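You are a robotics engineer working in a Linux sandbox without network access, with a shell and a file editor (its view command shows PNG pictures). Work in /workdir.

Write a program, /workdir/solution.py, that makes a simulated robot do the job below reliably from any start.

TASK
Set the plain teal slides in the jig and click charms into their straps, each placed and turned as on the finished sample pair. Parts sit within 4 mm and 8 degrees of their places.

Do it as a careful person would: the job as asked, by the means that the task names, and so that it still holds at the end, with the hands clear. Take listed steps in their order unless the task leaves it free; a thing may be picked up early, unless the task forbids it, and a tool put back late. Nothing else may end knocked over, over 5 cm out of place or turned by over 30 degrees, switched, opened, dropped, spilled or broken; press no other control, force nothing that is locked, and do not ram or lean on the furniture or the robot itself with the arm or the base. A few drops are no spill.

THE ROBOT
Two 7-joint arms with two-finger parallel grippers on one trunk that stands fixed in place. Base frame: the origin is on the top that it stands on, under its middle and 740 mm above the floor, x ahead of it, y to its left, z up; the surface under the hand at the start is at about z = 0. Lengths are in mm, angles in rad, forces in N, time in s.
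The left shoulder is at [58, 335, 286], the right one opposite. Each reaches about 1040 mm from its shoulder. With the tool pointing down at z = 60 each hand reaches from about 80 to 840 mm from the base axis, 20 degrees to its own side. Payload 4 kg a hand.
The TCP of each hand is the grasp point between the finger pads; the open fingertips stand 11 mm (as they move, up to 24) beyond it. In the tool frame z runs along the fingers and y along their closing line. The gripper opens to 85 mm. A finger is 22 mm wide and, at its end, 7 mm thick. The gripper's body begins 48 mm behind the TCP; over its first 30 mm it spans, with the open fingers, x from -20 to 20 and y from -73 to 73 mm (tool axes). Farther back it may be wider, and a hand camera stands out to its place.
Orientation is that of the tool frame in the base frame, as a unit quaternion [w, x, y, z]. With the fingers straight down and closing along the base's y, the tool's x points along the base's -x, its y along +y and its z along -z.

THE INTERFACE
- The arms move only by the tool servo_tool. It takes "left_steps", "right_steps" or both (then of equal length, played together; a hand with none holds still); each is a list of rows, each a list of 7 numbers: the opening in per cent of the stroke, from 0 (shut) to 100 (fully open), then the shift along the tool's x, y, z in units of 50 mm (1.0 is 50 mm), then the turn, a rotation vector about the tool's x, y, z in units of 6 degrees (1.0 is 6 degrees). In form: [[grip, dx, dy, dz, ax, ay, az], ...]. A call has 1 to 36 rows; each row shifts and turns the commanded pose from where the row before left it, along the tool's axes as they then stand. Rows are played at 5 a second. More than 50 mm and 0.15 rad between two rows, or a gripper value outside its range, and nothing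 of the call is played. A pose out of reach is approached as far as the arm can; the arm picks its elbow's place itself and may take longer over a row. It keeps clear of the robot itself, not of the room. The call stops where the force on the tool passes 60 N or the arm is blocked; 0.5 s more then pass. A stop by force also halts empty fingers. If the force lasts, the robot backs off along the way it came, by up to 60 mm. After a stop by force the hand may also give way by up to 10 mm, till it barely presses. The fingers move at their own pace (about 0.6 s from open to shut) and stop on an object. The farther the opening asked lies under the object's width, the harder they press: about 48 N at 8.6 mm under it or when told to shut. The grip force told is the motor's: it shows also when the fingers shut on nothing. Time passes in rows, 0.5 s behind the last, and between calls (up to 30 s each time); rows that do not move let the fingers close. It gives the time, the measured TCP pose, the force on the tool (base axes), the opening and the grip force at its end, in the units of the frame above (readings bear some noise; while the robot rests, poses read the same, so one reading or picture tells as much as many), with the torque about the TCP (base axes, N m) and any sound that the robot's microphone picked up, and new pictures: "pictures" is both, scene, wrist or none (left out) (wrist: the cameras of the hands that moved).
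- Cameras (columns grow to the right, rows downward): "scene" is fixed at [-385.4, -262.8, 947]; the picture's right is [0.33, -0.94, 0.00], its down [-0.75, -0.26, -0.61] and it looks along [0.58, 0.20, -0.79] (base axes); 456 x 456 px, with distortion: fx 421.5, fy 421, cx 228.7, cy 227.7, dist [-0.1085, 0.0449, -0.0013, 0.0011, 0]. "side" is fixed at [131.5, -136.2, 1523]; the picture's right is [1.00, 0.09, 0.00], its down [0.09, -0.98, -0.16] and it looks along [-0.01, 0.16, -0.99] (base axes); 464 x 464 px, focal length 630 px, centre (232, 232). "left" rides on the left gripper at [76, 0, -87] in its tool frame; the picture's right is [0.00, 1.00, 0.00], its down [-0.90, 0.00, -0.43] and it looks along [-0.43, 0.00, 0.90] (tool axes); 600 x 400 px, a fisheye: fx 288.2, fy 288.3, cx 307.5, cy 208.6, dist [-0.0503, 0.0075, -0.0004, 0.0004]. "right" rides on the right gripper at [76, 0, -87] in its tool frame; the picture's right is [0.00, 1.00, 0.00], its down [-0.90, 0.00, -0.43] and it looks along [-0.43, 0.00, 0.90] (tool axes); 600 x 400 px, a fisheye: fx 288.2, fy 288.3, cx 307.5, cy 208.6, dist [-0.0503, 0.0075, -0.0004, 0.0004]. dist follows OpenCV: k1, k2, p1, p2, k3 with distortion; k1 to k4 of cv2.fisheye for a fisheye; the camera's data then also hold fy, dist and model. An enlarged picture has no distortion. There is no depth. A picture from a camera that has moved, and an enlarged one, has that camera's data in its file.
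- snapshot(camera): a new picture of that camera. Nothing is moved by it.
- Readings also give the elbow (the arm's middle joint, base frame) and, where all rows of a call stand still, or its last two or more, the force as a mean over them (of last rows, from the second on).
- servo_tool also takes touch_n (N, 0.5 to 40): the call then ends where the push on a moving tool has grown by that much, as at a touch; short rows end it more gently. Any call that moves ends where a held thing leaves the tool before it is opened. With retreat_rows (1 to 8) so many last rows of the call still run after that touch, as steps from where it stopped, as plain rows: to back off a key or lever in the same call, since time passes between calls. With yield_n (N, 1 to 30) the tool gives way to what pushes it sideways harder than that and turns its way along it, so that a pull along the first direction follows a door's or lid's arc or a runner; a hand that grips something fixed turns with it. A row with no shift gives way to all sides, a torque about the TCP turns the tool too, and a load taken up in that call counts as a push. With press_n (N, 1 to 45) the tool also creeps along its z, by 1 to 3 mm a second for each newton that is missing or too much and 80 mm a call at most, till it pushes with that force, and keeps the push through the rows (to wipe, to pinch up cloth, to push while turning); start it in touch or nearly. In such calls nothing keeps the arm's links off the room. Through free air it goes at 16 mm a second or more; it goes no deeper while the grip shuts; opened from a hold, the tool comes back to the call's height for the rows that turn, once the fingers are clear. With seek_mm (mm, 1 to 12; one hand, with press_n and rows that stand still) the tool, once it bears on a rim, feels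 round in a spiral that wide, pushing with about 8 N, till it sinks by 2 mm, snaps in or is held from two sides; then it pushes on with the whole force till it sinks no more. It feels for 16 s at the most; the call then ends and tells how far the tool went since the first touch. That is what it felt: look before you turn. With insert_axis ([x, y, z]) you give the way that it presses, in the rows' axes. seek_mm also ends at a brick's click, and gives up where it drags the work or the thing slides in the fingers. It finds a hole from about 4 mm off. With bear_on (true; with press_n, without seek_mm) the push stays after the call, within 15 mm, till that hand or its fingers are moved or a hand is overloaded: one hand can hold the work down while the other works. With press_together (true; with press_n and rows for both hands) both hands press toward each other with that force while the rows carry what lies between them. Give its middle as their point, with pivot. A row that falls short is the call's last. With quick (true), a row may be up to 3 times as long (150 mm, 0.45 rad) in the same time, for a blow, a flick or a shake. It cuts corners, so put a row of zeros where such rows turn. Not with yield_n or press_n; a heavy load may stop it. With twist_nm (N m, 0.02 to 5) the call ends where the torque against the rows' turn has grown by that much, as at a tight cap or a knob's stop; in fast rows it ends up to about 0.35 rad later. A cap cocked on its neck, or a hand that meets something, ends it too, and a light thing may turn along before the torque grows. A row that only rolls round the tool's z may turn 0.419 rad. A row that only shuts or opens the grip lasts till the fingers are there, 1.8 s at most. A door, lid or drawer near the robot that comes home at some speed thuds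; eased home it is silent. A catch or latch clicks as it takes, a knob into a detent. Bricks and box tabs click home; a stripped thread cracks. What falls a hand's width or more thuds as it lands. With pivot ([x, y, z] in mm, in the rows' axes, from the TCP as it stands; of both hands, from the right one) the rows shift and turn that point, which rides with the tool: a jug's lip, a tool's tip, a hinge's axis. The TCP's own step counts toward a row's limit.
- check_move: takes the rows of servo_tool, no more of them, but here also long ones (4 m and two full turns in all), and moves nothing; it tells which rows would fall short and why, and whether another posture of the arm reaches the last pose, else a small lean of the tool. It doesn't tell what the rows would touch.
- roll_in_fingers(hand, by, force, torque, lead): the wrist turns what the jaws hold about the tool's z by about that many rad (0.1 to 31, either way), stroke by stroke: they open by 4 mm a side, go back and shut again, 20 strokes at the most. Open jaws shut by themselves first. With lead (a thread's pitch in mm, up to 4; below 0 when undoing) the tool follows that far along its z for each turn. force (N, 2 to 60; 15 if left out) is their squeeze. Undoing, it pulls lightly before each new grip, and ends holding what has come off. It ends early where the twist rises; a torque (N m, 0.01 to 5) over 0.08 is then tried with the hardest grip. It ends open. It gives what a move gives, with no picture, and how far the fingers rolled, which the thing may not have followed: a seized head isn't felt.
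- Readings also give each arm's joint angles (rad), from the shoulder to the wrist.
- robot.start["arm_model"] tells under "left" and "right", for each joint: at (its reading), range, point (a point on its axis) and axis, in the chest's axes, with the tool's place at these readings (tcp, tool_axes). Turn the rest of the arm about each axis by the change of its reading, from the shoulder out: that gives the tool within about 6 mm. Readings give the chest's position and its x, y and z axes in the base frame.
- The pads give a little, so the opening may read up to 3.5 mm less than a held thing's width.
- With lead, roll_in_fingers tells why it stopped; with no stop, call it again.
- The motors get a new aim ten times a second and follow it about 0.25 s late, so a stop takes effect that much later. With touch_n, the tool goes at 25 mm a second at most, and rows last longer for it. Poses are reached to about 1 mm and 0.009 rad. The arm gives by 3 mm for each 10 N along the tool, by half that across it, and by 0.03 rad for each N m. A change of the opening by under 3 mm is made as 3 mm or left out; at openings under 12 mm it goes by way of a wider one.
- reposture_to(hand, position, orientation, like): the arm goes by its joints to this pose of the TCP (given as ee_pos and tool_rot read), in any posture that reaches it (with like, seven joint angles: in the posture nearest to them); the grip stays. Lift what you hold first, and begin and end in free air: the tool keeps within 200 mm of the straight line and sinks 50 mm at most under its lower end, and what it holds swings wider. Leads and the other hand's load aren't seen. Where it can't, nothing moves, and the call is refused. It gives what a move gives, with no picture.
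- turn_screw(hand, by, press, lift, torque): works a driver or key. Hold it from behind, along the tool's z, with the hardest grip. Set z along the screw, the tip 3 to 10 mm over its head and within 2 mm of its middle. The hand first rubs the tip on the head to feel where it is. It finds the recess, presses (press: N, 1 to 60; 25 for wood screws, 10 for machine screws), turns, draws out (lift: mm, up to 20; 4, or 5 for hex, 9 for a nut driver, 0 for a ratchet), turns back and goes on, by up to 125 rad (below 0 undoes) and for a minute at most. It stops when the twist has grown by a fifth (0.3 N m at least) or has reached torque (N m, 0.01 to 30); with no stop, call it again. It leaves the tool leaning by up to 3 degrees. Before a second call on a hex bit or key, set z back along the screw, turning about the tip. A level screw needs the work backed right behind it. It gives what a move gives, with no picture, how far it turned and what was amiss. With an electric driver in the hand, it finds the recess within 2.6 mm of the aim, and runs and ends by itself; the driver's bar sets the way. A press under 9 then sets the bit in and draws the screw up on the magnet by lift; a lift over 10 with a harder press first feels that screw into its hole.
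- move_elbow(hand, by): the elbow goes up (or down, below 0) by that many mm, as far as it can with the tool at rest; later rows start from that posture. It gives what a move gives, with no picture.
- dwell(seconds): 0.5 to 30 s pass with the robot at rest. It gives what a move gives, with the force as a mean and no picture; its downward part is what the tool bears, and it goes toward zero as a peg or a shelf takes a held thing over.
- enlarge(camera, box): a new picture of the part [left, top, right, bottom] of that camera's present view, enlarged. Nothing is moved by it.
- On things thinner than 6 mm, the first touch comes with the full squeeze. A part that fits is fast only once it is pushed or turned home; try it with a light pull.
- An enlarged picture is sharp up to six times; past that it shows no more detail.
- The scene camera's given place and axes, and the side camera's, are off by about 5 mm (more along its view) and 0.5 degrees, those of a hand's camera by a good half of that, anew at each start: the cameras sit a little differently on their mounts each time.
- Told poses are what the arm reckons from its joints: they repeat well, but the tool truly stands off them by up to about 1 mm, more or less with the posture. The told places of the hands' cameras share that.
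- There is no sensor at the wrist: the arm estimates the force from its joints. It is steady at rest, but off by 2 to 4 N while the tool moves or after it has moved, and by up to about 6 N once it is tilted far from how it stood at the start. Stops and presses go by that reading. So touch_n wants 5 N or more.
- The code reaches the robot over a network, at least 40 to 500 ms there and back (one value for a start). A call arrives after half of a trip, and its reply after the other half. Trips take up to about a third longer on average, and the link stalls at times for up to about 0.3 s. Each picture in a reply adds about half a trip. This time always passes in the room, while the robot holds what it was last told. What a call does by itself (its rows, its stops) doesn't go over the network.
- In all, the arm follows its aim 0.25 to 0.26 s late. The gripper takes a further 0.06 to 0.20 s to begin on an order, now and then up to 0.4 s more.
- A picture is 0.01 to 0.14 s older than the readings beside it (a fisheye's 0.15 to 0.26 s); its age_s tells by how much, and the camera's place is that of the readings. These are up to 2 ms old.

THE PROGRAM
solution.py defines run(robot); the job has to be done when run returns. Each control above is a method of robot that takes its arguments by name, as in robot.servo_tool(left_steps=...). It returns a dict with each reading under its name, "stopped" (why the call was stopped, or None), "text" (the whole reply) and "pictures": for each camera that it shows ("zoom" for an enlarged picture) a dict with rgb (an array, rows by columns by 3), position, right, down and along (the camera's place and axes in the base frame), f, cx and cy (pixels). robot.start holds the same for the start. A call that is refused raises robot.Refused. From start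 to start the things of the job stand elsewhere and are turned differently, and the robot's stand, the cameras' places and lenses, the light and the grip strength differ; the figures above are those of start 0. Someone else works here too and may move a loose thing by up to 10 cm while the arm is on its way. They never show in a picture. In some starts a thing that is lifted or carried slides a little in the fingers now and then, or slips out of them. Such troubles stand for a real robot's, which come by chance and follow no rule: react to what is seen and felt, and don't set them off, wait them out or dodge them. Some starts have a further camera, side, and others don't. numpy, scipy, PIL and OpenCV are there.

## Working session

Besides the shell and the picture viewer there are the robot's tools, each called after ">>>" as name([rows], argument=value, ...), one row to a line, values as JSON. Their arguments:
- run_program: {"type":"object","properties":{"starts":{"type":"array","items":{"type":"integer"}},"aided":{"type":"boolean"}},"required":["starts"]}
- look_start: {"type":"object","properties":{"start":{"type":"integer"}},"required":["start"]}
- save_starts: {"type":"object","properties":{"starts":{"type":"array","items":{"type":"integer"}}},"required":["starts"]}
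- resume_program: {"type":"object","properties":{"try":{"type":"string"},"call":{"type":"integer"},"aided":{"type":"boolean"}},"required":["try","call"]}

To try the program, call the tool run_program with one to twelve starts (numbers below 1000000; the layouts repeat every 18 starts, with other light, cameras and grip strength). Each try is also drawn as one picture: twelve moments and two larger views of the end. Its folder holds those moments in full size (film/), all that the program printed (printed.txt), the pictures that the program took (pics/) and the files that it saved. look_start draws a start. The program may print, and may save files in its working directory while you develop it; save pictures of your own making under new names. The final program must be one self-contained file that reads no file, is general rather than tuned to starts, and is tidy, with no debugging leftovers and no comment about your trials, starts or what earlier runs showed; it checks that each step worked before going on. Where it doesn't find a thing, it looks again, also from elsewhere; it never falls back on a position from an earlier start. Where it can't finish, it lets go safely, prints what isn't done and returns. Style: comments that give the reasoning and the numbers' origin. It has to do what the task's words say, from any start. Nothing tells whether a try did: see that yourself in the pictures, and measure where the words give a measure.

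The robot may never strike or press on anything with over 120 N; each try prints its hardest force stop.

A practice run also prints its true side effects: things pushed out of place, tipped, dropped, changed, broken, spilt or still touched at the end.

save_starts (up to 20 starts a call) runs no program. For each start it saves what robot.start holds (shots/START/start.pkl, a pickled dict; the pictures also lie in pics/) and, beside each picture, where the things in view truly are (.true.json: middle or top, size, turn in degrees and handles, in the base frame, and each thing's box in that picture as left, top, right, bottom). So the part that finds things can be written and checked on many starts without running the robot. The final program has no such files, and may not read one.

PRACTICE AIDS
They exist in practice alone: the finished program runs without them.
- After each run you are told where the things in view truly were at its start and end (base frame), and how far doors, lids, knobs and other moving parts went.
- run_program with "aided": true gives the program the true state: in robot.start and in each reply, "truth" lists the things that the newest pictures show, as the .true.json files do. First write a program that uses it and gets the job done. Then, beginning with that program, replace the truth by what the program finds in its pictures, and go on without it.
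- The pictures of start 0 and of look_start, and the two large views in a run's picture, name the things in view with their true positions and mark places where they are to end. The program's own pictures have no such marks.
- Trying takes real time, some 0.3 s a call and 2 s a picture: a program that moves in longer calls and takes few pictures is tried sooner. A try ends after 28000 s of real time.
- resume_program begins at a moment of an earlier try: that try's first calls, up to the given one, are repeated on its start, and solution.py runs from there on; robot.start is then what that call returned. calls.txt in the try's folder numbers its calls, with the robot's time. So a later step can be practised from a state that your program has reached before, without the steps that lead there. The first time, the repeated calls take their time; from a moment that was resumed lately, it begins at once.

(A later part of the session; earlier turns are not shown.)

```bash
cd /workdir; for d in runs/033_*; do echo "== $d"; awk '/@@@/{print; n=0; on=1; next} on&&/truth/&&/charm/{print; next} on&&/ charm [a-z]+ \[|plan:|Setback|slide -?1|shut/{ if ($0 !~ /forced/) {print; n++; if(n>=4) on=0}}' $d/printed.txt | cut -c1-125 | uniq | head -34; done > /tmp/o.txt; head -210 /tmp/o.txt
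```

```text
== runs/033_start50
 267   497 @@@ DROP flower charm gap2 [336.2 -55.8 100. ]
 275   508     truth flower charm [270.0, -59.0, 17.0] 145.0 42
 287   524 charm flower [272. -56.  12.] 0.93 [271.3 -59.9  15.8] [-0.5  0.4  0.7]
 287   524 plan: direct to right slide
 295   552 shut 0.53 23.2 35.2
Setback: the fingers find no room round the flower charm.
 369   705 @@@ DROP star charm behind [288.4  -0.9 100. ]
 377   716     truth star charm [271.0, 6.0, 36.0] -53.0 43
 377   716     truth flower charm [270.0, -59.0, 17.0] 145.0 42
 383   721 charm star [267.6   4.8  35. ] 0.95 [271.5   4.7  36.9] [-0.5 -0.4  0.7]
 383   721 plan: direct to left slide
 390   736 shut 0.24 24.0 34.6
 407   763 plan: handover to right slide
 522   969 @@@ DROP fish charm gap [272.7 -51.4 100. ]
 530   981     truth fish charm [251.0, -55.0, 18.0] -154.0 81
 530   981     truth flower charm [274.0, -63.0, 17.0] 166.0 39
 536   988 charm fish [252. -58.  10.] 0.84 [250.8 -55.   19.2] [ 0.3 -0.9  0.1]
Setback: the fingers find no room round the fish charm.
== runs/033_start51
 262   429 @@@ DROP flower charm gap [220.5  -0.6 100. ]
 270   438     truth star charm [113.0, -45.0, 9.0] 145.0 0
 270   438     truth flower charm [221.0, -2.0, 18.0] 156.0 0
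 276   443 charm flower [218.  -6.  12.] 0.96 [220.7  -2.8  17.2] [-0. -0.  1.]
 276   443 plan: direct to left slide
 286   475 shut 0.37 21.3 37.5
Setback: the fingers find no room round the flower charm.
 355   650 @@@ DROP star charm heel [184.9 -57.9 100. ]
 363   662     truth flower charm [221.0, -2.0, 18.0] 156.0 0
 363   662     truth star charm [195.0, -45.0, 36.0] -25.0 45
 369   666 charm star [194.7 -44.8  35. ] 0.0
 375   675 charm star [187.2 -44.8  35. ] 0.0
 384   687 charm star [202.7 -51.4  35. ] 0.0
 390   697 charm star [305.3  49.1  75. ] 0.0
 528   931 @@@ DROP fish charm sample [461.   42.6 100. ]
 536   941     truth fish charm [480.0, 66.0, 34.0] 66.0 164
 578   995 charm fish [484. 100.  10.] 0.0
 587  1015 plan: relocate
 594  1030 shut 1.33 20.6 37.8
 604  1047     truth fish charm [498.0, 213.0, 7.0] 162.0 90
 610  1052 charm fish [502. 214.  10.] 0.89 [498.3 211.5   7.4] [ 0.3  1.  -0. ]
== runs/033_start52
 127   195 @@@ DROP right slide slide [295.7 -24.7  75. ]
 134   203     truth flower charm [167.0, -16.0, 9.0] -78.0 0
 137   205 slide -1 False [307.6 -23.2  14.1] 8.57 [-0.6  5.3 57. ]
 145   222 shut 0.38 48.4 8.0
 164   249 shut 0.86 49.1 19.7
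 176   268 plan: handover to right slide
 287   493 @@@ DROP flower charm toe [ 396.4 -106.5  100. ]
 297   509     truth flower charm [366.0, -116.0, 35.0] -126.0 179
 297   509     truth star charm [438.0, -181.0, 9.0] -128.0 0
 303   514 charm flower [ 448. -160.   12.] 0.0
 340   576 charm flower [ 326. -660.   12.] 0.0
 349   591 charm flower [ 448. -160.   12.] 0.0
 360   612 charm flower [ 326. -660.   12.] 0.0
== runs/033_start53
 126   199 @@@ DROP right slide slide [309.5 -51.4  75. ]
 133   209     truth star charm [307.0, -138.0, 11.0] 81.0 90
 136   211 slide -1 False [316.7 -57.8   9. ] 1.4 [-0.   0.  57.3]
 148   237 shut 0.73 51.2 25.8
 170   273 shut 1.58 48.7 18.4
 181   291 plan: direct to left slide
 240   396 @@@ DROP flower charm outer [265.9  97.3 100. ]
 259   422 charm flower [446. -98.  12.] 0.0
 265   432 charm flower [310. 128.  12.] 0.77 [312.9 129.2   9.9] [ 0.  0. -1.]
 265   432 plan: direct to left slide
 273   454 shut 0.68 22.9 38.2
 338   594 @@@ DROP star charm gap2 [337.4  -0.6 100. ]
 346   605     truth star charm [384.0, 1.0, 21.0] 12.0 65
 352   612 charm star [385.6  -0.4  20. ] 0.83 [384.6   1.   20.6] [ 0.3 -0.8  0.4]
 352   612 plan: relocate
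 361   637 shut 0.31 17.2 37.6
 372   656     truth star charm [502.0, 208.0, 11.0] 126.0 90
 378   661 charm star [506. 214.  10.] 0.92 [501.7 210.5  10.3] [ 0.8  0.6 -0. ]
 942  1781 @@@ DROP fish charm waist [275.5 -47.4 100. ]
 950  1793     truth star charm [384.0, 0.0, 21.0] 13.0 66
 950  1793     truth fish charm [292.0, -49.0, 34.0] -85.0 92
 956  1798 charm fish [293.8 -47.8  35. ] 0.88 [290.1 -49.8  36.6] [ 1.   0.1 -0. ]
Setback: the fingers find no room round the fish charm.
== runs/033_start54
 123   210 @@@ DROP right slide slide [283.   68.6  75. ]
 164   266 slide -1 False [294.9  70.1  17.5] -3.41 [-1.5  6.6 56.9]
 175   295 shut 0.53 47.1 20.8
Setback: something slipped out of the right hand.
 184   305 slide -1 False [297.1  71.   14.5] -5.82 [ 0.5  7.4 56.8]
 197   332 @@@ DROP right slide slide [306.3   4.9  75. ]
 204   341     truth flower charm [351.0, -90.0, 9.0] -42.0 0
 207   343 slide -1 False [315.9   9.2  14.2] 0.68 [-0.5 -6.5 56.9]
 218   371 shut 1.22 48.8 27.2
 238   405 shut 0.37 48.1 9.7
Setback: the left slide is not where it was.
 388   692 @@@ DROP flower charm gap2 [335.2  45.8 100. ]
 396   702     truth flower charm [334.0, 46.0, 18.0] 98.0 0
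 402   707 charm flower [338.7  57.   75. ] 0.0
 408   716 charm flower [338.7  57.   75. ] 0.0
 417   728 charm flower [338.7  57.   75. ] 0.0
 423   737 charm flower [338.7  57.   75. ] 0.0
 811  1424 @@@ DROP star charm behind [296.1  -7.8 100. ]
 819  1434     truth star charm [302.0, -1.0, 34.0] -78.0 44
 819  1434     truth flower charm [334.0, 46.0, 18.0] 97.0 0
 825  1439 charm star [302.6   1.2  70. ] 0.0
 837  1455 charm star [301.5  -3.3  55. ] 0.0
 843  1464 charm star [301.5  -3.3  55. ] 0.0
 854  1481 charm star [301.5  -3.3  55. ] 0.0
== runs/033_start55
 125   266 @@@ DROP right slide slide [308.9 233.9  75. ]
 135   284 slide -1 False [314.  232.8  27. ] 28.03 [ 3.1  7.  56.8]
 145   315 shut 0.97 50.0 22.5
 167   362 shut 0.62 50.8 25.4
 188   406 shut 0.78 50.0 22.4
 328   746 @@@ DROP flower charm behind [298.3 190.8 100. ]
 336   759     truth flower charm [261.0, 196.0, 37.0] 21.0 178
 336   759     truth flower charm [230.0, 115.0, 8.0] 127.0 42
 342   768 charm flower [260.3 195.5  35. ] 0.77 [262.2 194.9  38.8] [-0. -0. -1.]
 342   768 plan: handover to right slide
 351   796 shut 0.52 6.0 40.4
 364   827 shut 0.52 21.2 42.2
 446  1023 @@@ DROP star charm rack [341.2  41.4 100. ]
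 454  1036     truth star charm [348.0, 44.0, 22.0] 126.0 45
 454  1036     truth fish charm [334.0, -59.0, 7.0] -150.0 90
 454  1036     truth leaf charm [365.0, 65.0, 15.0] -75.0 0
 454  1036     truth cloud charm [415.0, 14.0, 15.0] -150.0 0
 460  1045 charm star [351.9  42.9  20. ] 0.92 [348.2  43.2  20.1] [0.6 0.4 0.7]
 460  1045 plan: direct to right slide
 464  1065     truth star charm [108.0, 88.0, 9.0] 44.0 180
 464  1065     truth star charm [348.0, 44.0, 22.0] 126.0 45
Setback: the star charm is not where it was.
 469  1076     truth star charm [108.0, 88.0, 9.0] 44.0 180
 475  1084 charm star [108.  86.  10.] 0.92 [107.9  88.    9.7] [ 0. -0. -1.]
 568  1301 @@@ DROP fish charm behind [292.2 192.7 100. ]
 576  1314     truth fish charm [297.0, 196.0, 35.0] -132.0 40
 582  1323 charm fish [299.6 195.1  35. ] 0.71 [297.3 195.1  35.4] [0.4 0.5 0.8]
 582  1323 plan: handover to right slide
 589  1346 shut 0.27 6.0 40.8
 600  1373 shut 0.87 14.0 42.2
== runs/033_start56
 110   169 @@@ DROP right slide slide [291.6 172.5  75. ]
 120   180 slide -1 False [299.5 171.8  14. ] -9.63 [ 0.9  7.4 56.8]
 129   198 shut 0.4 51.1 16.0
 152   234 shut 1.14 50.7 20.4
 174   273 shut 1.38 49.9 25.6
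 263   428 @@@ DROP flower charm gap [272.1 145.5 100. ]
 271   440     truth star charm [151.0, 130.0, 9.0] 128.0 0
 271   440     truth flower charm [275.0, 145.0, 17.0] 162.0 42
 277   446 charm flower [274. 150.  12.] 0.86 [274.3 144.7  17.6] [-0.   0.7  0.7]
 277   446 plan: direct to left slide
 287   480 shut 0.41 21.4 37.4
Setback: the fingers find no room round the flower charm.
 362   633 @@@ DROP star charm gap2 [336.2 147.1 100. ]
 370   644     truth flower charm [214.0, 144.0, 17.0] 161.0 42
 370   644     truth star charm [286.0, 145.0, 21.0] 99.0 160
 376   650 charm star [288. 146.  10.] 0.63 [284.8 145.5  18.3] [ 0.2 -0.3 -0.9]
Setback: the fingers find no room round the star charm.
== runs/033_start57
 128   227 @@@ DROP right slide slide [313.3  57.9  75. ]
 138   239 slide -1 False [310.9  65.   22.8] 53.98 [ 6.1  0.6 57. ]
 146   258 shut 0.72 49.3 15.3
 168   293 shut 1.42 49.0 18.9
 188   326 shut 0.4 49.0 19.0
 273   496 @@@ DROP flower charm outer [268.5 150.1 100. ]
 281   506     truth flower charm [282.0, 195.0, 8.0] -164.0 40
 287   512 charm flower [278. 190.  12.] 0.95 [280.  194.7   7.5] [-0.3 -0.6  0.8]
 287   512 plan: direct to left slide
 296   544 shut 0.95 21.2 46.9
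 314   570 plan: direct to right slide
 359   656 @@@ DROP star charm rack [ 336.4 -158.4  100. ]
 367   666     truth star charm [350.0, -205.0, 23.0] 51.0 180
 367   666     truth fish charm [268.0, -88.0, 7.0] 31.0 90
 367   666     truth star charm [412.0, -92.0, 10.0] -1.0 90
 367   666     truth leaf charm [365.0, -135.0, 15.0] -75.0 0
 367   666     truth cloud charm [415.0, -186.0, 15.0] -150.0 0
 376   680 charm star [ 350.5 -203.5   20. ] 0.63 [ 349.5 -204.1   23.4] [ 0.  0. -1.]
 376   680 plan: handover to left slide
 384   702 shut 0.34 6.1 46.2
 395   723 shut 0.96 22.0 46.7
 516   941 @@@ DROP fish charm strap [341.   99.3 100. ]
 524   951     truth fish charm [334.0, 106.0, 76.0] -57.0 90
 530   956 charm fish [331.1 103.8  75. ] 0.79 [334.4 104.7  75.9] [-0.8 -0.5 -0. ]
 530   956 plan: relocate
 537   978 shut 0.82 24.5 46.9
 550  1000     truth fish charm [438.0, 273.0, 7.0] -55.0 90
 556  1006 charm fish [436. 272.  10.] 0.92 [437.9 273.4   7.6] [-0.8 -0.6  0. ]
== runs/033_start58
 123   206 @@@ DROP right slide slide [310.   14.5  75. ]
 133   218 slide -1 False [315.5  13.3  13.3] 1.21 [-0.5 -7.  56.9]
 141   241 shut 0.87 49.7 11.6
 144   244 @@@ DROP right slide slide [309.4  -2.5  75. ]
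 154   256 slide -1 False [315.8  -7.3   9. ] 0.11 [ 0.  -0.  57.3]
 165   278 shut 0.44 50.4 16.3
 186   312 shut 0.46 49.9 17.7
 197   328 plan: direct to left slide
 280   496 @@@ DROP flower charm strap [347.2  91.4 100. ]
 288   508     truth flower charm [343.0, 83.0, 77.0] 169.0 39
 294   515 charm flower [337.9  80.3  75. ] 0.98 [343.7  82.9  76.6] [-0.6 -0.2  0.8]
 294   515 plan: direct to left slide
 308   553 shut 0.55 21.3 43.6
 328   591 plan: direct to right slide
 364   674 @@@ DROP star charm outer [271.2 148.9 100. ]
 372   686     truth star charm [268.0, 147.0, 16.0] -17.0 43
 378   695 charm star [266. 148.  10.] 0.85 [267.5 145.6  15.8] [0.5 0.5 0.7]
 378   695 plan: direct to left slide
 386   722 shut 0.66 22.9 43.5
 402   749 plan: relocate
 482   901 @@@ DROP fish charm behind [294.9  96.  100. ]
 490   912     truth fish charm [311.0, 93.0, 34.0] -103.0 91
 503   928 charm fish [302.5  82.   50. ] 0.0
 509   941 charm fish [302.5  82.   50. ] 0.0
 518   959 charm fish [302.5  82.   50. ] 0.0
 527   978 charm fish [302.5  82.   50. ] 0.0
== runs/033_start61
```

```bash
cd /workdir && grep -B14 -A12 "60 N\|force on the tool passed\|blocked" runs/033_start61/printed.txt | cut -c1-190 | head -70
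```

```text
 300   495 charm flower [620. 124.  12.] 0.0
 304   506 inspect left [110   0   0] 200
 310   512 charm flower [540.  94.  12.] 0.0
 313   522 inspect left [400 600   0] 200
 316   525 inspect left [690 600   0] 200
 322   535 inspect right [ 400 -300    0] 200
 329   546 charm flower [ 320. -362.   12.] 0.0
 334   556 inspect left [400 300   0] 200
 340   569 charm flower [ 226. -362.   12.] 0.0
 343   577 inspect left [400   0   0] 200
 349   584 charm flower [538.  88.  12.] 0.0
 352   590 inspect left [690 300   0] 200
 362   604 charm flower [ 540. -482.   12.] 0.0
 365   614 inspect right [110 300   0] 200
 369   622   > servo_tool stopped in row 5 (right hand): the force on the tool passed its limit at 60 N (the readings are from after the stop); the commanded pose is now the measured one []
 375   630 charm flower [ 538. -448.   12.] 0.0
 375   630 plan: handover to right slide
 375   630 take flower charm right 0.2 lean 45.0 width 6.0
 382   654 refit flower charm [ 1.3  0.1 -1.3] [-0.1  0.2  0.2] 0.93 187 [0 0]
 385   659 shut 0.71 6.0 39.9
 389   669 take flower charm left 1.72 lean 67.0 width 21.3
 394   677 refit flower charm [-1.   0.1  0.9] [ 0.5 -0.7  0.7] 0.92 184 [0 0]
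 397   683 shut 0.43 21.2 42.2
 406   701 refit flower charm [-1.  -0.6 -0.6] [0.  1.  2.5] 0.72 148 [ 1.4 -2.4]
 407   701 refit right slide [-3.6  2.  -0. ] [-0.   0.  -0.7] 1.0 78 [2.8 0. ]
 409   706 insert short 1.95 [-0.7  0.6  4.5] [0. 0. 0.]
 412   709 refit flower charm [0.1 0.6 0.3] [ 0.1  0.1 -0.5] 0.99 185 [0 0]
```

```bash
cd /workdir && ls -la . dev && wc -l dev/p*.py dev/d_*.py && cat dev/full.sh dev/mk.sh
```

```text
.:
total 184
drwxr-xr-x 13 agent agent   4096 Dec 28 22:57 .
drwxr-xr-x 22 root  root    4096 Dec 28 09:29 ..
-rw-r--r--  1 agent agent   2530 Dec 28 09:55 cam.py
drwxr-xr-x  2 agent agent   4096 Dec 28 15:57 data
drwxr-xr-x  2 agent agent   4096 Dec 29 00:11 dev
drwxr-xr-x  2 agent agent   4096 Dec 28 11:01 dev_bak1
drwxr-xr-x  2 agent agent   4096 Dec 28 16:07 dev_bak_018
drwxr-xr-x  2 agent agent   4096 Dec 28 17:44 dev_bak_019
drwxr-xr-x  2 agent agent   4096 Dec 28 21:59 dev_bak_030
drwxr-xr-x  2 agent agent   4096 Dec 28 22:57 dev_bak_031
-rw-r--r--  1 agent agent    833 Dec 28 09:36 mont.py
drwxr-xr-x  2 agent agent   4096 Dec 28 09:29 pics
drwxr-xr-x 93 agent agent   4096 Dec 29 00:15 runs
drwxr-xr-x 20 agent agent   4096 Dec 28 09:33 shots
-rw-r--r--  1 agent agent 118487 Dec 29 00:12 solution.py
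drwxr-xr-x  3 agent agent   4096 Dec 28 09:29 start0

dev:
total 300
drwxr-xr-x  2 agent agent  4096 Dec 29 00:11 .
drwxr-xr-x 13 agent agent  4096 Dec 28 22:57 ..
-rw-r--r--  1 agent agent   528 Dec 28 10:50 calls.py
-rw-r--r--  1 agent agent  1823 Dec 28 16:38 cues.py
-rw-r--r--  1 agent agent  2800 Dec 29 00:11 d_dev.py
-rw-r--r--  1 agent agent  2543 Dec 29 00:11 d_drop.py
-rw-r--r--  1 agent agent   547 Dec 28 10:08 d_log.py
-rw-r--r--  1 agent agent    71 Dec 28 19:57 d_seat.py
-rw-r--r--  1 agent agent  5185 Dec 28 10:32 d_truth.py
-rw-r--r--  1 agent agent   566 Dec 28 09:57 dbg.py
-rw-r--r--  1 agent agent   331 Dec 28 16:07 ed.py
-rw-r--r--  1 agent agent   797 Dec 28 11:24 fake.py
-rwxr-xr-x  1 agent agent   136 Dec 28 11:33 full.sh
-rw-r--r--  1 agent agent  1158 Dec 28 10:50 h.py
-rw-r--r--  1 agent agent   196 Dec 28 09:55 he_left.pkl
-rw-r--r--  1 agent agent   196 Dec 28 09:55 he_right.pkl
-rw-r--r--  1 agent agent   838 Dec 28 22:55 jt.py
-rwxr-xr-x  1 agent agent    55 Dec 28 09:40 mk.sh
-rw-r--r--  1 agent agent  3420 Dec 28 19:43 p1_geom.py
-rw-r--r--  1 agent agent 10722 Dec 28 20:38 p2_parts.py
-rw-r--r--  1 agent agent 10711 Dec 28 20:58 p3_vision.py
-rw-r--r--  1 agent agent 27615 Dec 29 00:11 p4_motion.py
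-rw-r--r--  1 agent agent  6082 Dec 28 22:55 p5_things.py
-rw-r--r--  1 agent agent 15965 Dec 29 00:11 p6_survey.py
-rw-r--r--  1 agent agent 11531 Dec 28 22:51 p7_plan.py
-rw-r--r--  1 agent agent 27098 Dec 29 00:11 p8_job.py
-rw-r--r--  1 agent agent   245 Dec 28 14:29 rv.py
-rw-r--r--  1 agent agent 11173 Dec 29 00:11 sim.py
-rw-r--r--  1 agent agent   999 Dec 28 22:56 sim2.py
-rwxr-xr-x  1 agent agent   360 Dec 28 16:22 sims.sh
-rw-r--r--  1 agent agent   823 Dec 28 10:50 tab.py
-rw-r--r--  1 agent agent   455 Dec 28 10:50 v.py
-rw-r--r--  1 agent agent   848 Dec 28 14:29 w.py
-rw-r--r--  1 agent agent   712 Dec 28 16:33 wide.py
-rw-r--r--  1 agent agent  1198 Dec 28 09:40 x1.py
-rw-r--r--  1 agent agent  1633 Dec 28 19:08 x10.py
-rw-r--r--  1 agent agent  1048 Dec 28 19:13 x11.py
-rw-r--r--  1 agent agent  1991 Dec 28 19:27 x12.py
-rw-r--r--  1 agent agent  1131 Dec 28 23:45 x13.py
-rw-r--r--  1 agent agent  1831 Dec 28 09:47 x2.py
-rw-r--r--  1 agent agent   740 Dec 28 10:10 x3.py
-rw-r--r--  1 agent agent  3153 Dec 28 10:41 x4.py
-rw-r--r--  1 agent agent  1133 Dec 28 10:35 x5.py
-rw-r--r--  1 agent agent  5587 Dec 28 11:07 x6.py
-rw-r--r--  1 agent agent  1424 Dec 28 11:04 x7.py
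-rw-r--r--  1 agent agent   433 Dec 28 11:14 x8.py
-rw-r--r--  1 agent agent  1350 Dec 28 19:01 x9.py
-rw-r--r--  1 agent agent  2796 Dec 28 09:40 x_base.py
-rw-r--r--  1 agent agent  3710 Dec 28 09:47 x_kin.py
   127 dev/p1_geom.py
   199 dev/p2_parts.py
   211 dev/p3_vision.py
   556 dev/p4_motion.py
   133 dev/p5_things.py
   308 dev/p6_survey.py
   202 dev/p7_plan.py
   528 dev/p8_job.py
    59 dev/d_dev.py
    52 dev/d_drop.py
    15 dev/d_log.py
     2 dev/d_seat.py
    80 dev/d_truth.py
  2472 total
#!/bin/bash
/workdir/dev/mk.sh p1_geom.py p2_parts.py p3_vision.py p4_motion.py p5_things.py p6_survey.py p7_plan.py p8_job.py d_dev.py
#!/bin/bash
cd /workdir/dev; cat "$@" > ../solution.py
```

```bash
cd /workdir && cat dev/p1_geom.py dev/p2_parts.py
```

```text
import re
from collections import namedtuple
from contextlib import nullcontext, suppress
from functools import cached_property, lru_cache, partial, reduce
from itertools import islice, product

import cv2
import numpy as np
from numpy.lib.stride_tricks import sliding_window_view
from scipy.ndimage import gaussian_filter1d, maximum_filter1d
from scipy.spatial.distance import cdist
from scipy.spatial.transform import Rotation, Slerp

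# ---------------------------------------------------------------------------------------------
# Geometry.  Lengths are in mm.  A pose is a 4 x 4 matrix; most helpers also take stacks of them.
# ---------------------------------------------------------------------------------------------

EX, EY, EZ = np.eye(3)
rad, deg = np.radians, np.degrees


def norm(v):
    return np.linalg.norm(v, axis=-1)


def unit(v):
    return v / np.maximum(norm(v), 1e-9)[..., None]


def turn(axis, angle):
    """Rotation matrices."""
    K = np.cross(np.eye(3), unit(np.asarray(axis, float))[..., None, :])
    a = np.asarray(angle, float)[..., None, None]
    return np.eye(3) + np.sin(a) * K + (1 - np.cos(a)) * (K @ K)


def pose_of(R=np.eye(3), p=(0, 0, 0)):
    p = np.asarray(p, float)
    T = np.zeros(np.broadcast_shapes(R.shape[:-2], p.shape[:-1]) + (4, 4))
    T[..., :3, :3], T[..., :3, 3], T[..., 3, 3] = R, p, 1
    return T


def shift(x, y, z):
    return pose_of(p=(x, y, z))


def flat_pose(x, y, z, yaw):
    return pose_of(turn(EZ, yaw), (x, y, z))


def rot(T):
    return T[..., :3, :3]


def pos(T):
    return T[..., :3, 3]


def inv(T):
    return np.linalg.inv(T)


def carry(T, points):
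    """Points (n x 3) taken from a pose's own frame to the frame that it is given in."""
    return points @ np.swapaxes(rot(T), -1, -2) + pos(T)[..., None, :]


def moved(T, by):
    return pose_of(rot(T), pos(T) + by)


def rotvec(R):
    return Rotation.from_matrix(R).as_rotvec()


def from_rotvec(v):
    return Rotation.from_rotvec(v).as_matrix()


def yaw_of(T):
    return np.arctan2(T[..., 1, 0], T[..., 0, 0])


def wrap(angle, period=2 * np.pi):
    return (angle + period / 2) % period - period / 2


def grid(*axes):
    return np.stack(np.meshgrid(*axes, indexing="ij"), -1).reshape(-1, len(axes))


def at_height(xy, z):
    return np.column_stack([xy, np.broadcast_to(z, len(xy))])


def circle(radius, centre=(0, 0), n=48):
    a = np.arange(n) * 2 * np.pi / n
    return np.column_stack([np.cos(a), np.sin(a)]) * radius + centre


def along(line, step, closed=True):
    """Evenly spaced points on a polyline, and its direction at each."""
    line = np.asarray(line, float)
    if closed:
        line = np.vstack([line, line[:1]])
    run = np.r_[0, np.cumsum(norm(np.diff(line, axis=0)))]
    n = max(1, round(run[-1] / step))
    s = (np.arange(n) + 0.5) * run[-1] / n

    def point(at):
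        return np.column_stack([np.interp(at, run, c) for c in line.T])

    return point(s), unit(point(s + step / 4) - point(s - step / 4))


def edges_of(lines, step, closed=True):
    """Several polylines as one array of rows [x, y, z, direction]."""
    return np.vstack([np.hstack(along(line, step, closed)) for line in lines])


def box_distance(points, low, high):
    """Signed distance of points from an axis-parallel box."""
    d = np.maximum(np.asarray(low) - points, points - np.asarray(high))
    return norm(np.maximum(d, 0)) + np.minimum(d.max(-1), 0)


# ---------------------------------------------------------------------------------------------
# The gripper and the parts.  Sizes are from the robot's description, or were measured on
# enlarged pictures from the hand cameras.
# ---------------------------------------------------------------------------------------------

STROKE = 85.0       # the gripper's widest opening
SPARE = 7.0         # the fingers open this much wider than what they take
PAD_HALF = 11.0     # half a finger's width
DOWN = np.diag([-1.0, 1.0, -1.0])   # fingers straight down, closing along the base's y


def fingertip(gap):
    """How far the tips stand beyond the TCP: they swing on 57.5 mm links, from 11 to 24.5 mm."""
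    return np.sqrt(57.5 ** 2 - (gap / 2 - 5.5) ** 2) - 33


def gripper_boxes(gap):
    """The hand as boxes (low corner, high corner) in the tool frame; the first four are thin."""
    h, tip = gap / 2, fingertip(gap)
    finger = [((-PAD_HALF, h, tip - 37.5), (PAD_HALF, h + 7.5, tip)),     # pad
              ((-7.5, h + 6, tip - 40), (7.5, h + 13.5, tip - 6)),        # its backing
              ((-15, h + 1, tip - 60), (15, h + 33, tip - 39)),           # knuckle
              ((-20, min(h, 10), -92), (20, max(66, h + 33), -55))]       # links
    both = [box for (a, b) in finger
            for box in ((a, b), ((a[0], -b[1], a[2]), (b[0], -a[1], b[2])))]
    return np.array(both + [((-20, -42, -102), (20, 42, -48)),            # palm
                            ((-56, -17, -123), (-30, 17, -84)),           # connector
                            ((35, -15, -125), (98, 15, -83)),             # camera
                            ((30, -45, -170), (76, 45, -134))])           # wrist module


def box_skin(low, high, step):
    axes = [np.linspace(a, b, int(np.ceil((b - a) / step)) + 1) for a, b in zip(low, high)]
    points = grid(*axes)
    return points[box_distance(points, low, high) > -1e-6]


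@lru_cache(maxsize=None)
def gripper_skin(gap):
    """Rows [x, y, z, margin] on the hand: the fingers need little room, the rest gets more."""
    boxes = gripper_boxes(gap)
    fingers = np.vstack([box_skin(*box, 5.5) for box in boxes[:4]])
    body = np.vstack([box_skin(*box, 17) for box in boxes[4:]]
                     + [at_height(circle(38, n=14), z) for z in range(-102, -230, -25)])
    return np.vstack([at_height(fingers, 0), at_height(body, 4)])


def pad_edges(gap):
    """The edges of both pads that a hand's own camera sees sharply, in the tool frame."""
    h, tip, x = gap / 2, fingertip(gap), PAD_HALF
    lines = np.array([[(x, h + 1.54, tip - 36), (x, h + 1.54, tip - 6)],      # light strip, inside
                      [(x, h + 6.57, tip - 36), (x, h + 6.57, tip - 14)],     # and outside
                      [(x, h + 2, tip - 37.5), (x, h + 6, tip - 37.5)],       # its rear end
                      [(x - 1, h + 1, tip - 1.94), (x - 1, h + 6, tip - 1.94)],   # rounded tip
                      [(-x, h, tip - 34), (-x, h, tip - 6)]])                 # far edge
    return edges_of([*lines, *(lines * (1, -1, 1))], 0.7, closed=False)


def spikes(n, outer, inner):
    """A star's outline, with one point up."""
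    return circle(1, n=2 * n)[:, ::-1] * np.tile([outer, inner], n)[:, None]


HEAD = 9.0          # thickness of a charm's head
PEG = 8.0           # length of the peg under it
PEG_RADIUS = 3.0    # it tapers to 1.8 mm over its last 2 mm
EMBLEM = 0.7        # the emblem stands this far out of the face
MIDDLE = EZ * HEAD / 2


def sphere(n):
    """Evenly spread directions."""
    z, angle = np.linspace(-1, 1, 2 * n + 1)[1::2], np.arange(n) * np.pi * (3 - 5 ** 0.5)
    return at_height(np.column_stack([np.cos(angle), np.sin(angle)]) * np.sqrt(1 - z * z)[:, None], z)


SIGHTS = sphere(200)


class Outline:
    """A flat figure made of polygons, with a table of the signed distance from its border."""

    def __init__(self, pieces, half, scale, rounding=0.0):
        self.half, self.scale = half, scale     # the table's reach in mm, and its cells per mm
        cells = np.zeros((2 * half * scale + 1,) * 2, np.uint8)
        for piece in pieces:
            corners = np.round((np.array(piece) + half) * scale * 16).astype(np.int32)
            cv2.fillPoly(cells, [corners], 1, shift=4)
        if rounding:
            disc = cv2.getStructuringElement(cv2.MORPH_ELLIPSE, (2 * round(rounding * scale) + 1,) * 2)
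            cells = cv2.morphologyEx(cells, cv2.MORPH_OPEN, disc)
        inside, outside = (cv2.distanceTransform(c, cv2.DIST_L2, 0) for c in (cells, 1 - cells))
        self.table = (outside - inside) / scale

    def border(self, level=0.0):
        """The line at that distance from the border, counter-clockwise."""
        inside = (self.table < level).astype(np.uint8)
        contour = cv2.findContours(inside, cv2.RETR_EXTERNAL, cv2.CHAIN_APPROX_NONE)[0][0]
        return gaussian_filter1d(contour[::-1, 0] / self.scale - self.half, 2, 0, mode="wrap")

    def distance(self, xy):
        near = np.clip(xy, -self.half, self.half)
        cell = np.round((near + self.half) * self.scale).astype(int)
        return self.table[cell[..., 1], cell[..., 0]] + norm(xy - near)


class Shape:
    """A kind of charm.  Its frame: origin where the peg meets the head, z out of the face."""

    def __init__(self, name, pieces, emblem, symmetry, grips, rounding=0.0):
        self.name, self.symmetry, self.grips = name, symmetry, grips
        self.figure = Outline(pieces, 16, 20, rounding)
        self.outline = self.figure.border()
        self.rim, heading = along(self.outline, 0.2)
        heading = unit(np.roll(self.rim, -1, 0) - np.roll(self.rim, 1, 0))
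        self.outward = heading[:, ::-1] * (1, -1)
        self.bend = np.arccos(np.clip(np.sum(np.roll(heading, 2, 0) * np.roll(heading, -2, 0), 1),
                                      -1, 1))
        self.corners = (self.bend > 0.9) & (self.bend == maximum_filter1d(self.bend, 9, mode="wrap"))
        self.emblem = np.array(emblem)
        self.fixed_edges = np.vstack([
            edges_of([at_height(self.outline, z) for z in (0, HEAD)], 1.0),
            edges_of([at_height(self.emblem, HEAD + EMBLEM), at_height(circle(1.8), -PEG),
                      at_height(circle(PEG_RADIUS), 0)], 1.0)])
        self.skin = np.vstack([at_height(self.rim[::8], z) for z in (0, HEAD / 2, HEAD)]
                              + [at_height(circle(r, n=8), z)
                                 for r, z in ((1.8, -PEG), (PEG_RADIUS, 2 - PEG), (PEG_RADIUS, -3))]
                              + [at_height(self.emblem[::4], HEAD + EMBLEM)])

    def distance(self, points):
        """Signed distance (roughly) of points in the charm's frame from the charm."""
        xy, z = points[..., :2], points[..., 2]
        head = np.maximum(self.figure.distance(xy), np.abs(z - HEAD / 2) - HEAD / 2)
        radius = np.interp(z, (-PEG, 2 - PEG), (1.8, PEG_RADIUS))
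        return np.minimum(head, np.maximum(norm(xy) - radius, np.abs(z + PEG / 2 - 1) - PEG / 2 - 1))

    def face(self, scale):
        """Points on the face: its outline, shrunk."""
        return at_height(scale * self.rim[::8], HEAD)

    def edges_from(self, eye):
        """Creases and outlines that can be seen from a point given in the charm's frame."""
        facing = np.sum(self.outward * (eye[:2] - self.rim), 1) > 0
        upright = self.corners | ((facing != np.roll(facing, 1)) & (self.bend < 0.9))
        upright &= ~np.roll(upright, 1) & ~np.roll(upright, 2)
        walls = [(*xy, z, 0, 0, 1) for xy in self.rim[upright] for z in np.arange(1, HEAD)]
        side = np.cross(unit(eye * (1, 1, 0) + 1e-6), EZ)
        peg = edges_of([[s * 1.8 - PEG * EZ, s * PEG_RADIUS + (2 - PEG) * EZ, s * PEG_RADIUS]
                        for s in (side, -side)], 1.0, closed=False)
        e = np.vstack([self.fixed_edges, peg, np.reshape(walls, (-1, 6))])
        sight = unit(eye - e[:, :3])
        steps = np.array([0.5, 1, 1.7, 2.5, 3.5, 5, 6.5, 8, 10, 12, 14, 17, 20])
        clear = self.distance(e[:, None, :3] + sight[:, None] * steps[:, None]).min(1) > -0.17
        return e[clear & (norm(np.cross(sight, e[:, 3:])) > 0.3)]

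    @cached_property
    def looks(self):
        """For each line of sight, 80 of the edges that it shows, about the head's middle."""
        seen = [self.edges_from(200 * sight) for sight in SIGHTS]
        picks = [e[np.linspace(0, len(e) - 1, 80).astype(int)] for e in seen]
        return np.array(picks) - np.r_[MIDDLE, 0, 0, 0]

    @cached_property
    def attitudes(self):
        """All ways in which it can be turned, 15 degrees apart."""
        leans = np.array([turn(np.cross(EZ, sight), np.arccos(sight[2])) for sight in SIGHTS])
        spins = np.linspace(0, 2 * np.pi / self.symmetry, -(-24 // self.symmetry), endpoint=False)
        return (leans[:, None] @ turn(EZ, spins)).reshape(-1, 3, 3)

    def edges(self, view, pose):
        return self.edges_from(carry(inv(pose), view.eye[None])[0])


# Last come the closing lines (degrees from the charm's x) on which flat pads hold a head
# squarely, each with half the distance between the points that a pad touches there.  Where that
# is 0 the head is held between two bulges, which is less sure.
SHAPES = {shape.name: shape for shape in (
    Shape("heart", [circle(6.5, (5, 3.5)), circle(6.5, (-5, 3.5)),
                    [(0, -11.5), (10.6, 0.4), (0, 4), (-10.6, 0.4)]],
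          spikes(4, 3.7, 1.35), 1, {0: 0, 41.7: 1, 90: 5, 138.3: 1}),
    Shape("flower", [circle(7.2)] + [circle(4.35, c) for c in circle(7.25, n=6)[:, ::-1]],
          circle(4.0), 6, {30 * k: 0 if k % 2 else 3.6 for k in range(6)}),
    Shape("star", [spikes(5, 14.15, 6.98)],
          circle(3.05), 5, {18 * k: 6.8 if k % 2 else 0 for k in range(10)}, rounding=1.2),
    Shape("fish", [circle(np.array([8.95, 7.1]), (2.5, 0)), [(-11.45, 6.35), (-11.45, -6.35), (-4, 0)]],
          circle(1.9, (5.95, 1.75)), 1, {0: 1, 90: 1}))}

# A slide's frame: origin under its middle, x towards the toes.  The outline is that of the rim
# round the jig's left pocket, as rows [x, outer side, inner side]; a sole is 8.7 mm smaller.
RIM = np.array([(-116.4, 1, -1), (-114.7, 16.5, -15.5), (-110, 26.2, -25.3), (-102.5, 33.2, -32.2),
                (-88, 39.2, -38.3), (-72, 41.4, -40.5), (-44, 41.4, -39.9), (-27, 43.7, -40.8),
                (0, 47.6, -45.3), (23, 50.2, -49.4), (50, 51.1, -51.2), (75, 47.7, -49.4),
                (90, 42, -44.6), (100, 35.2, -38.8), (110, 23.5, -27.8), (114, 14, -19), (116.2, 0, -4)])
FOOT = Outline([np.vstack([RIM[:, :2], RIM[::-1, ::2]])], 125, 4)
SOLE = -8.7
STRAP_TOP = 60.0
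STRAP_ENDS = (-2.3, 68.5)
HOLES = at_height(grid((15, 51), (-15, 15)), STRAP_TOP)
HOLE_RADIUS = 3.35
```

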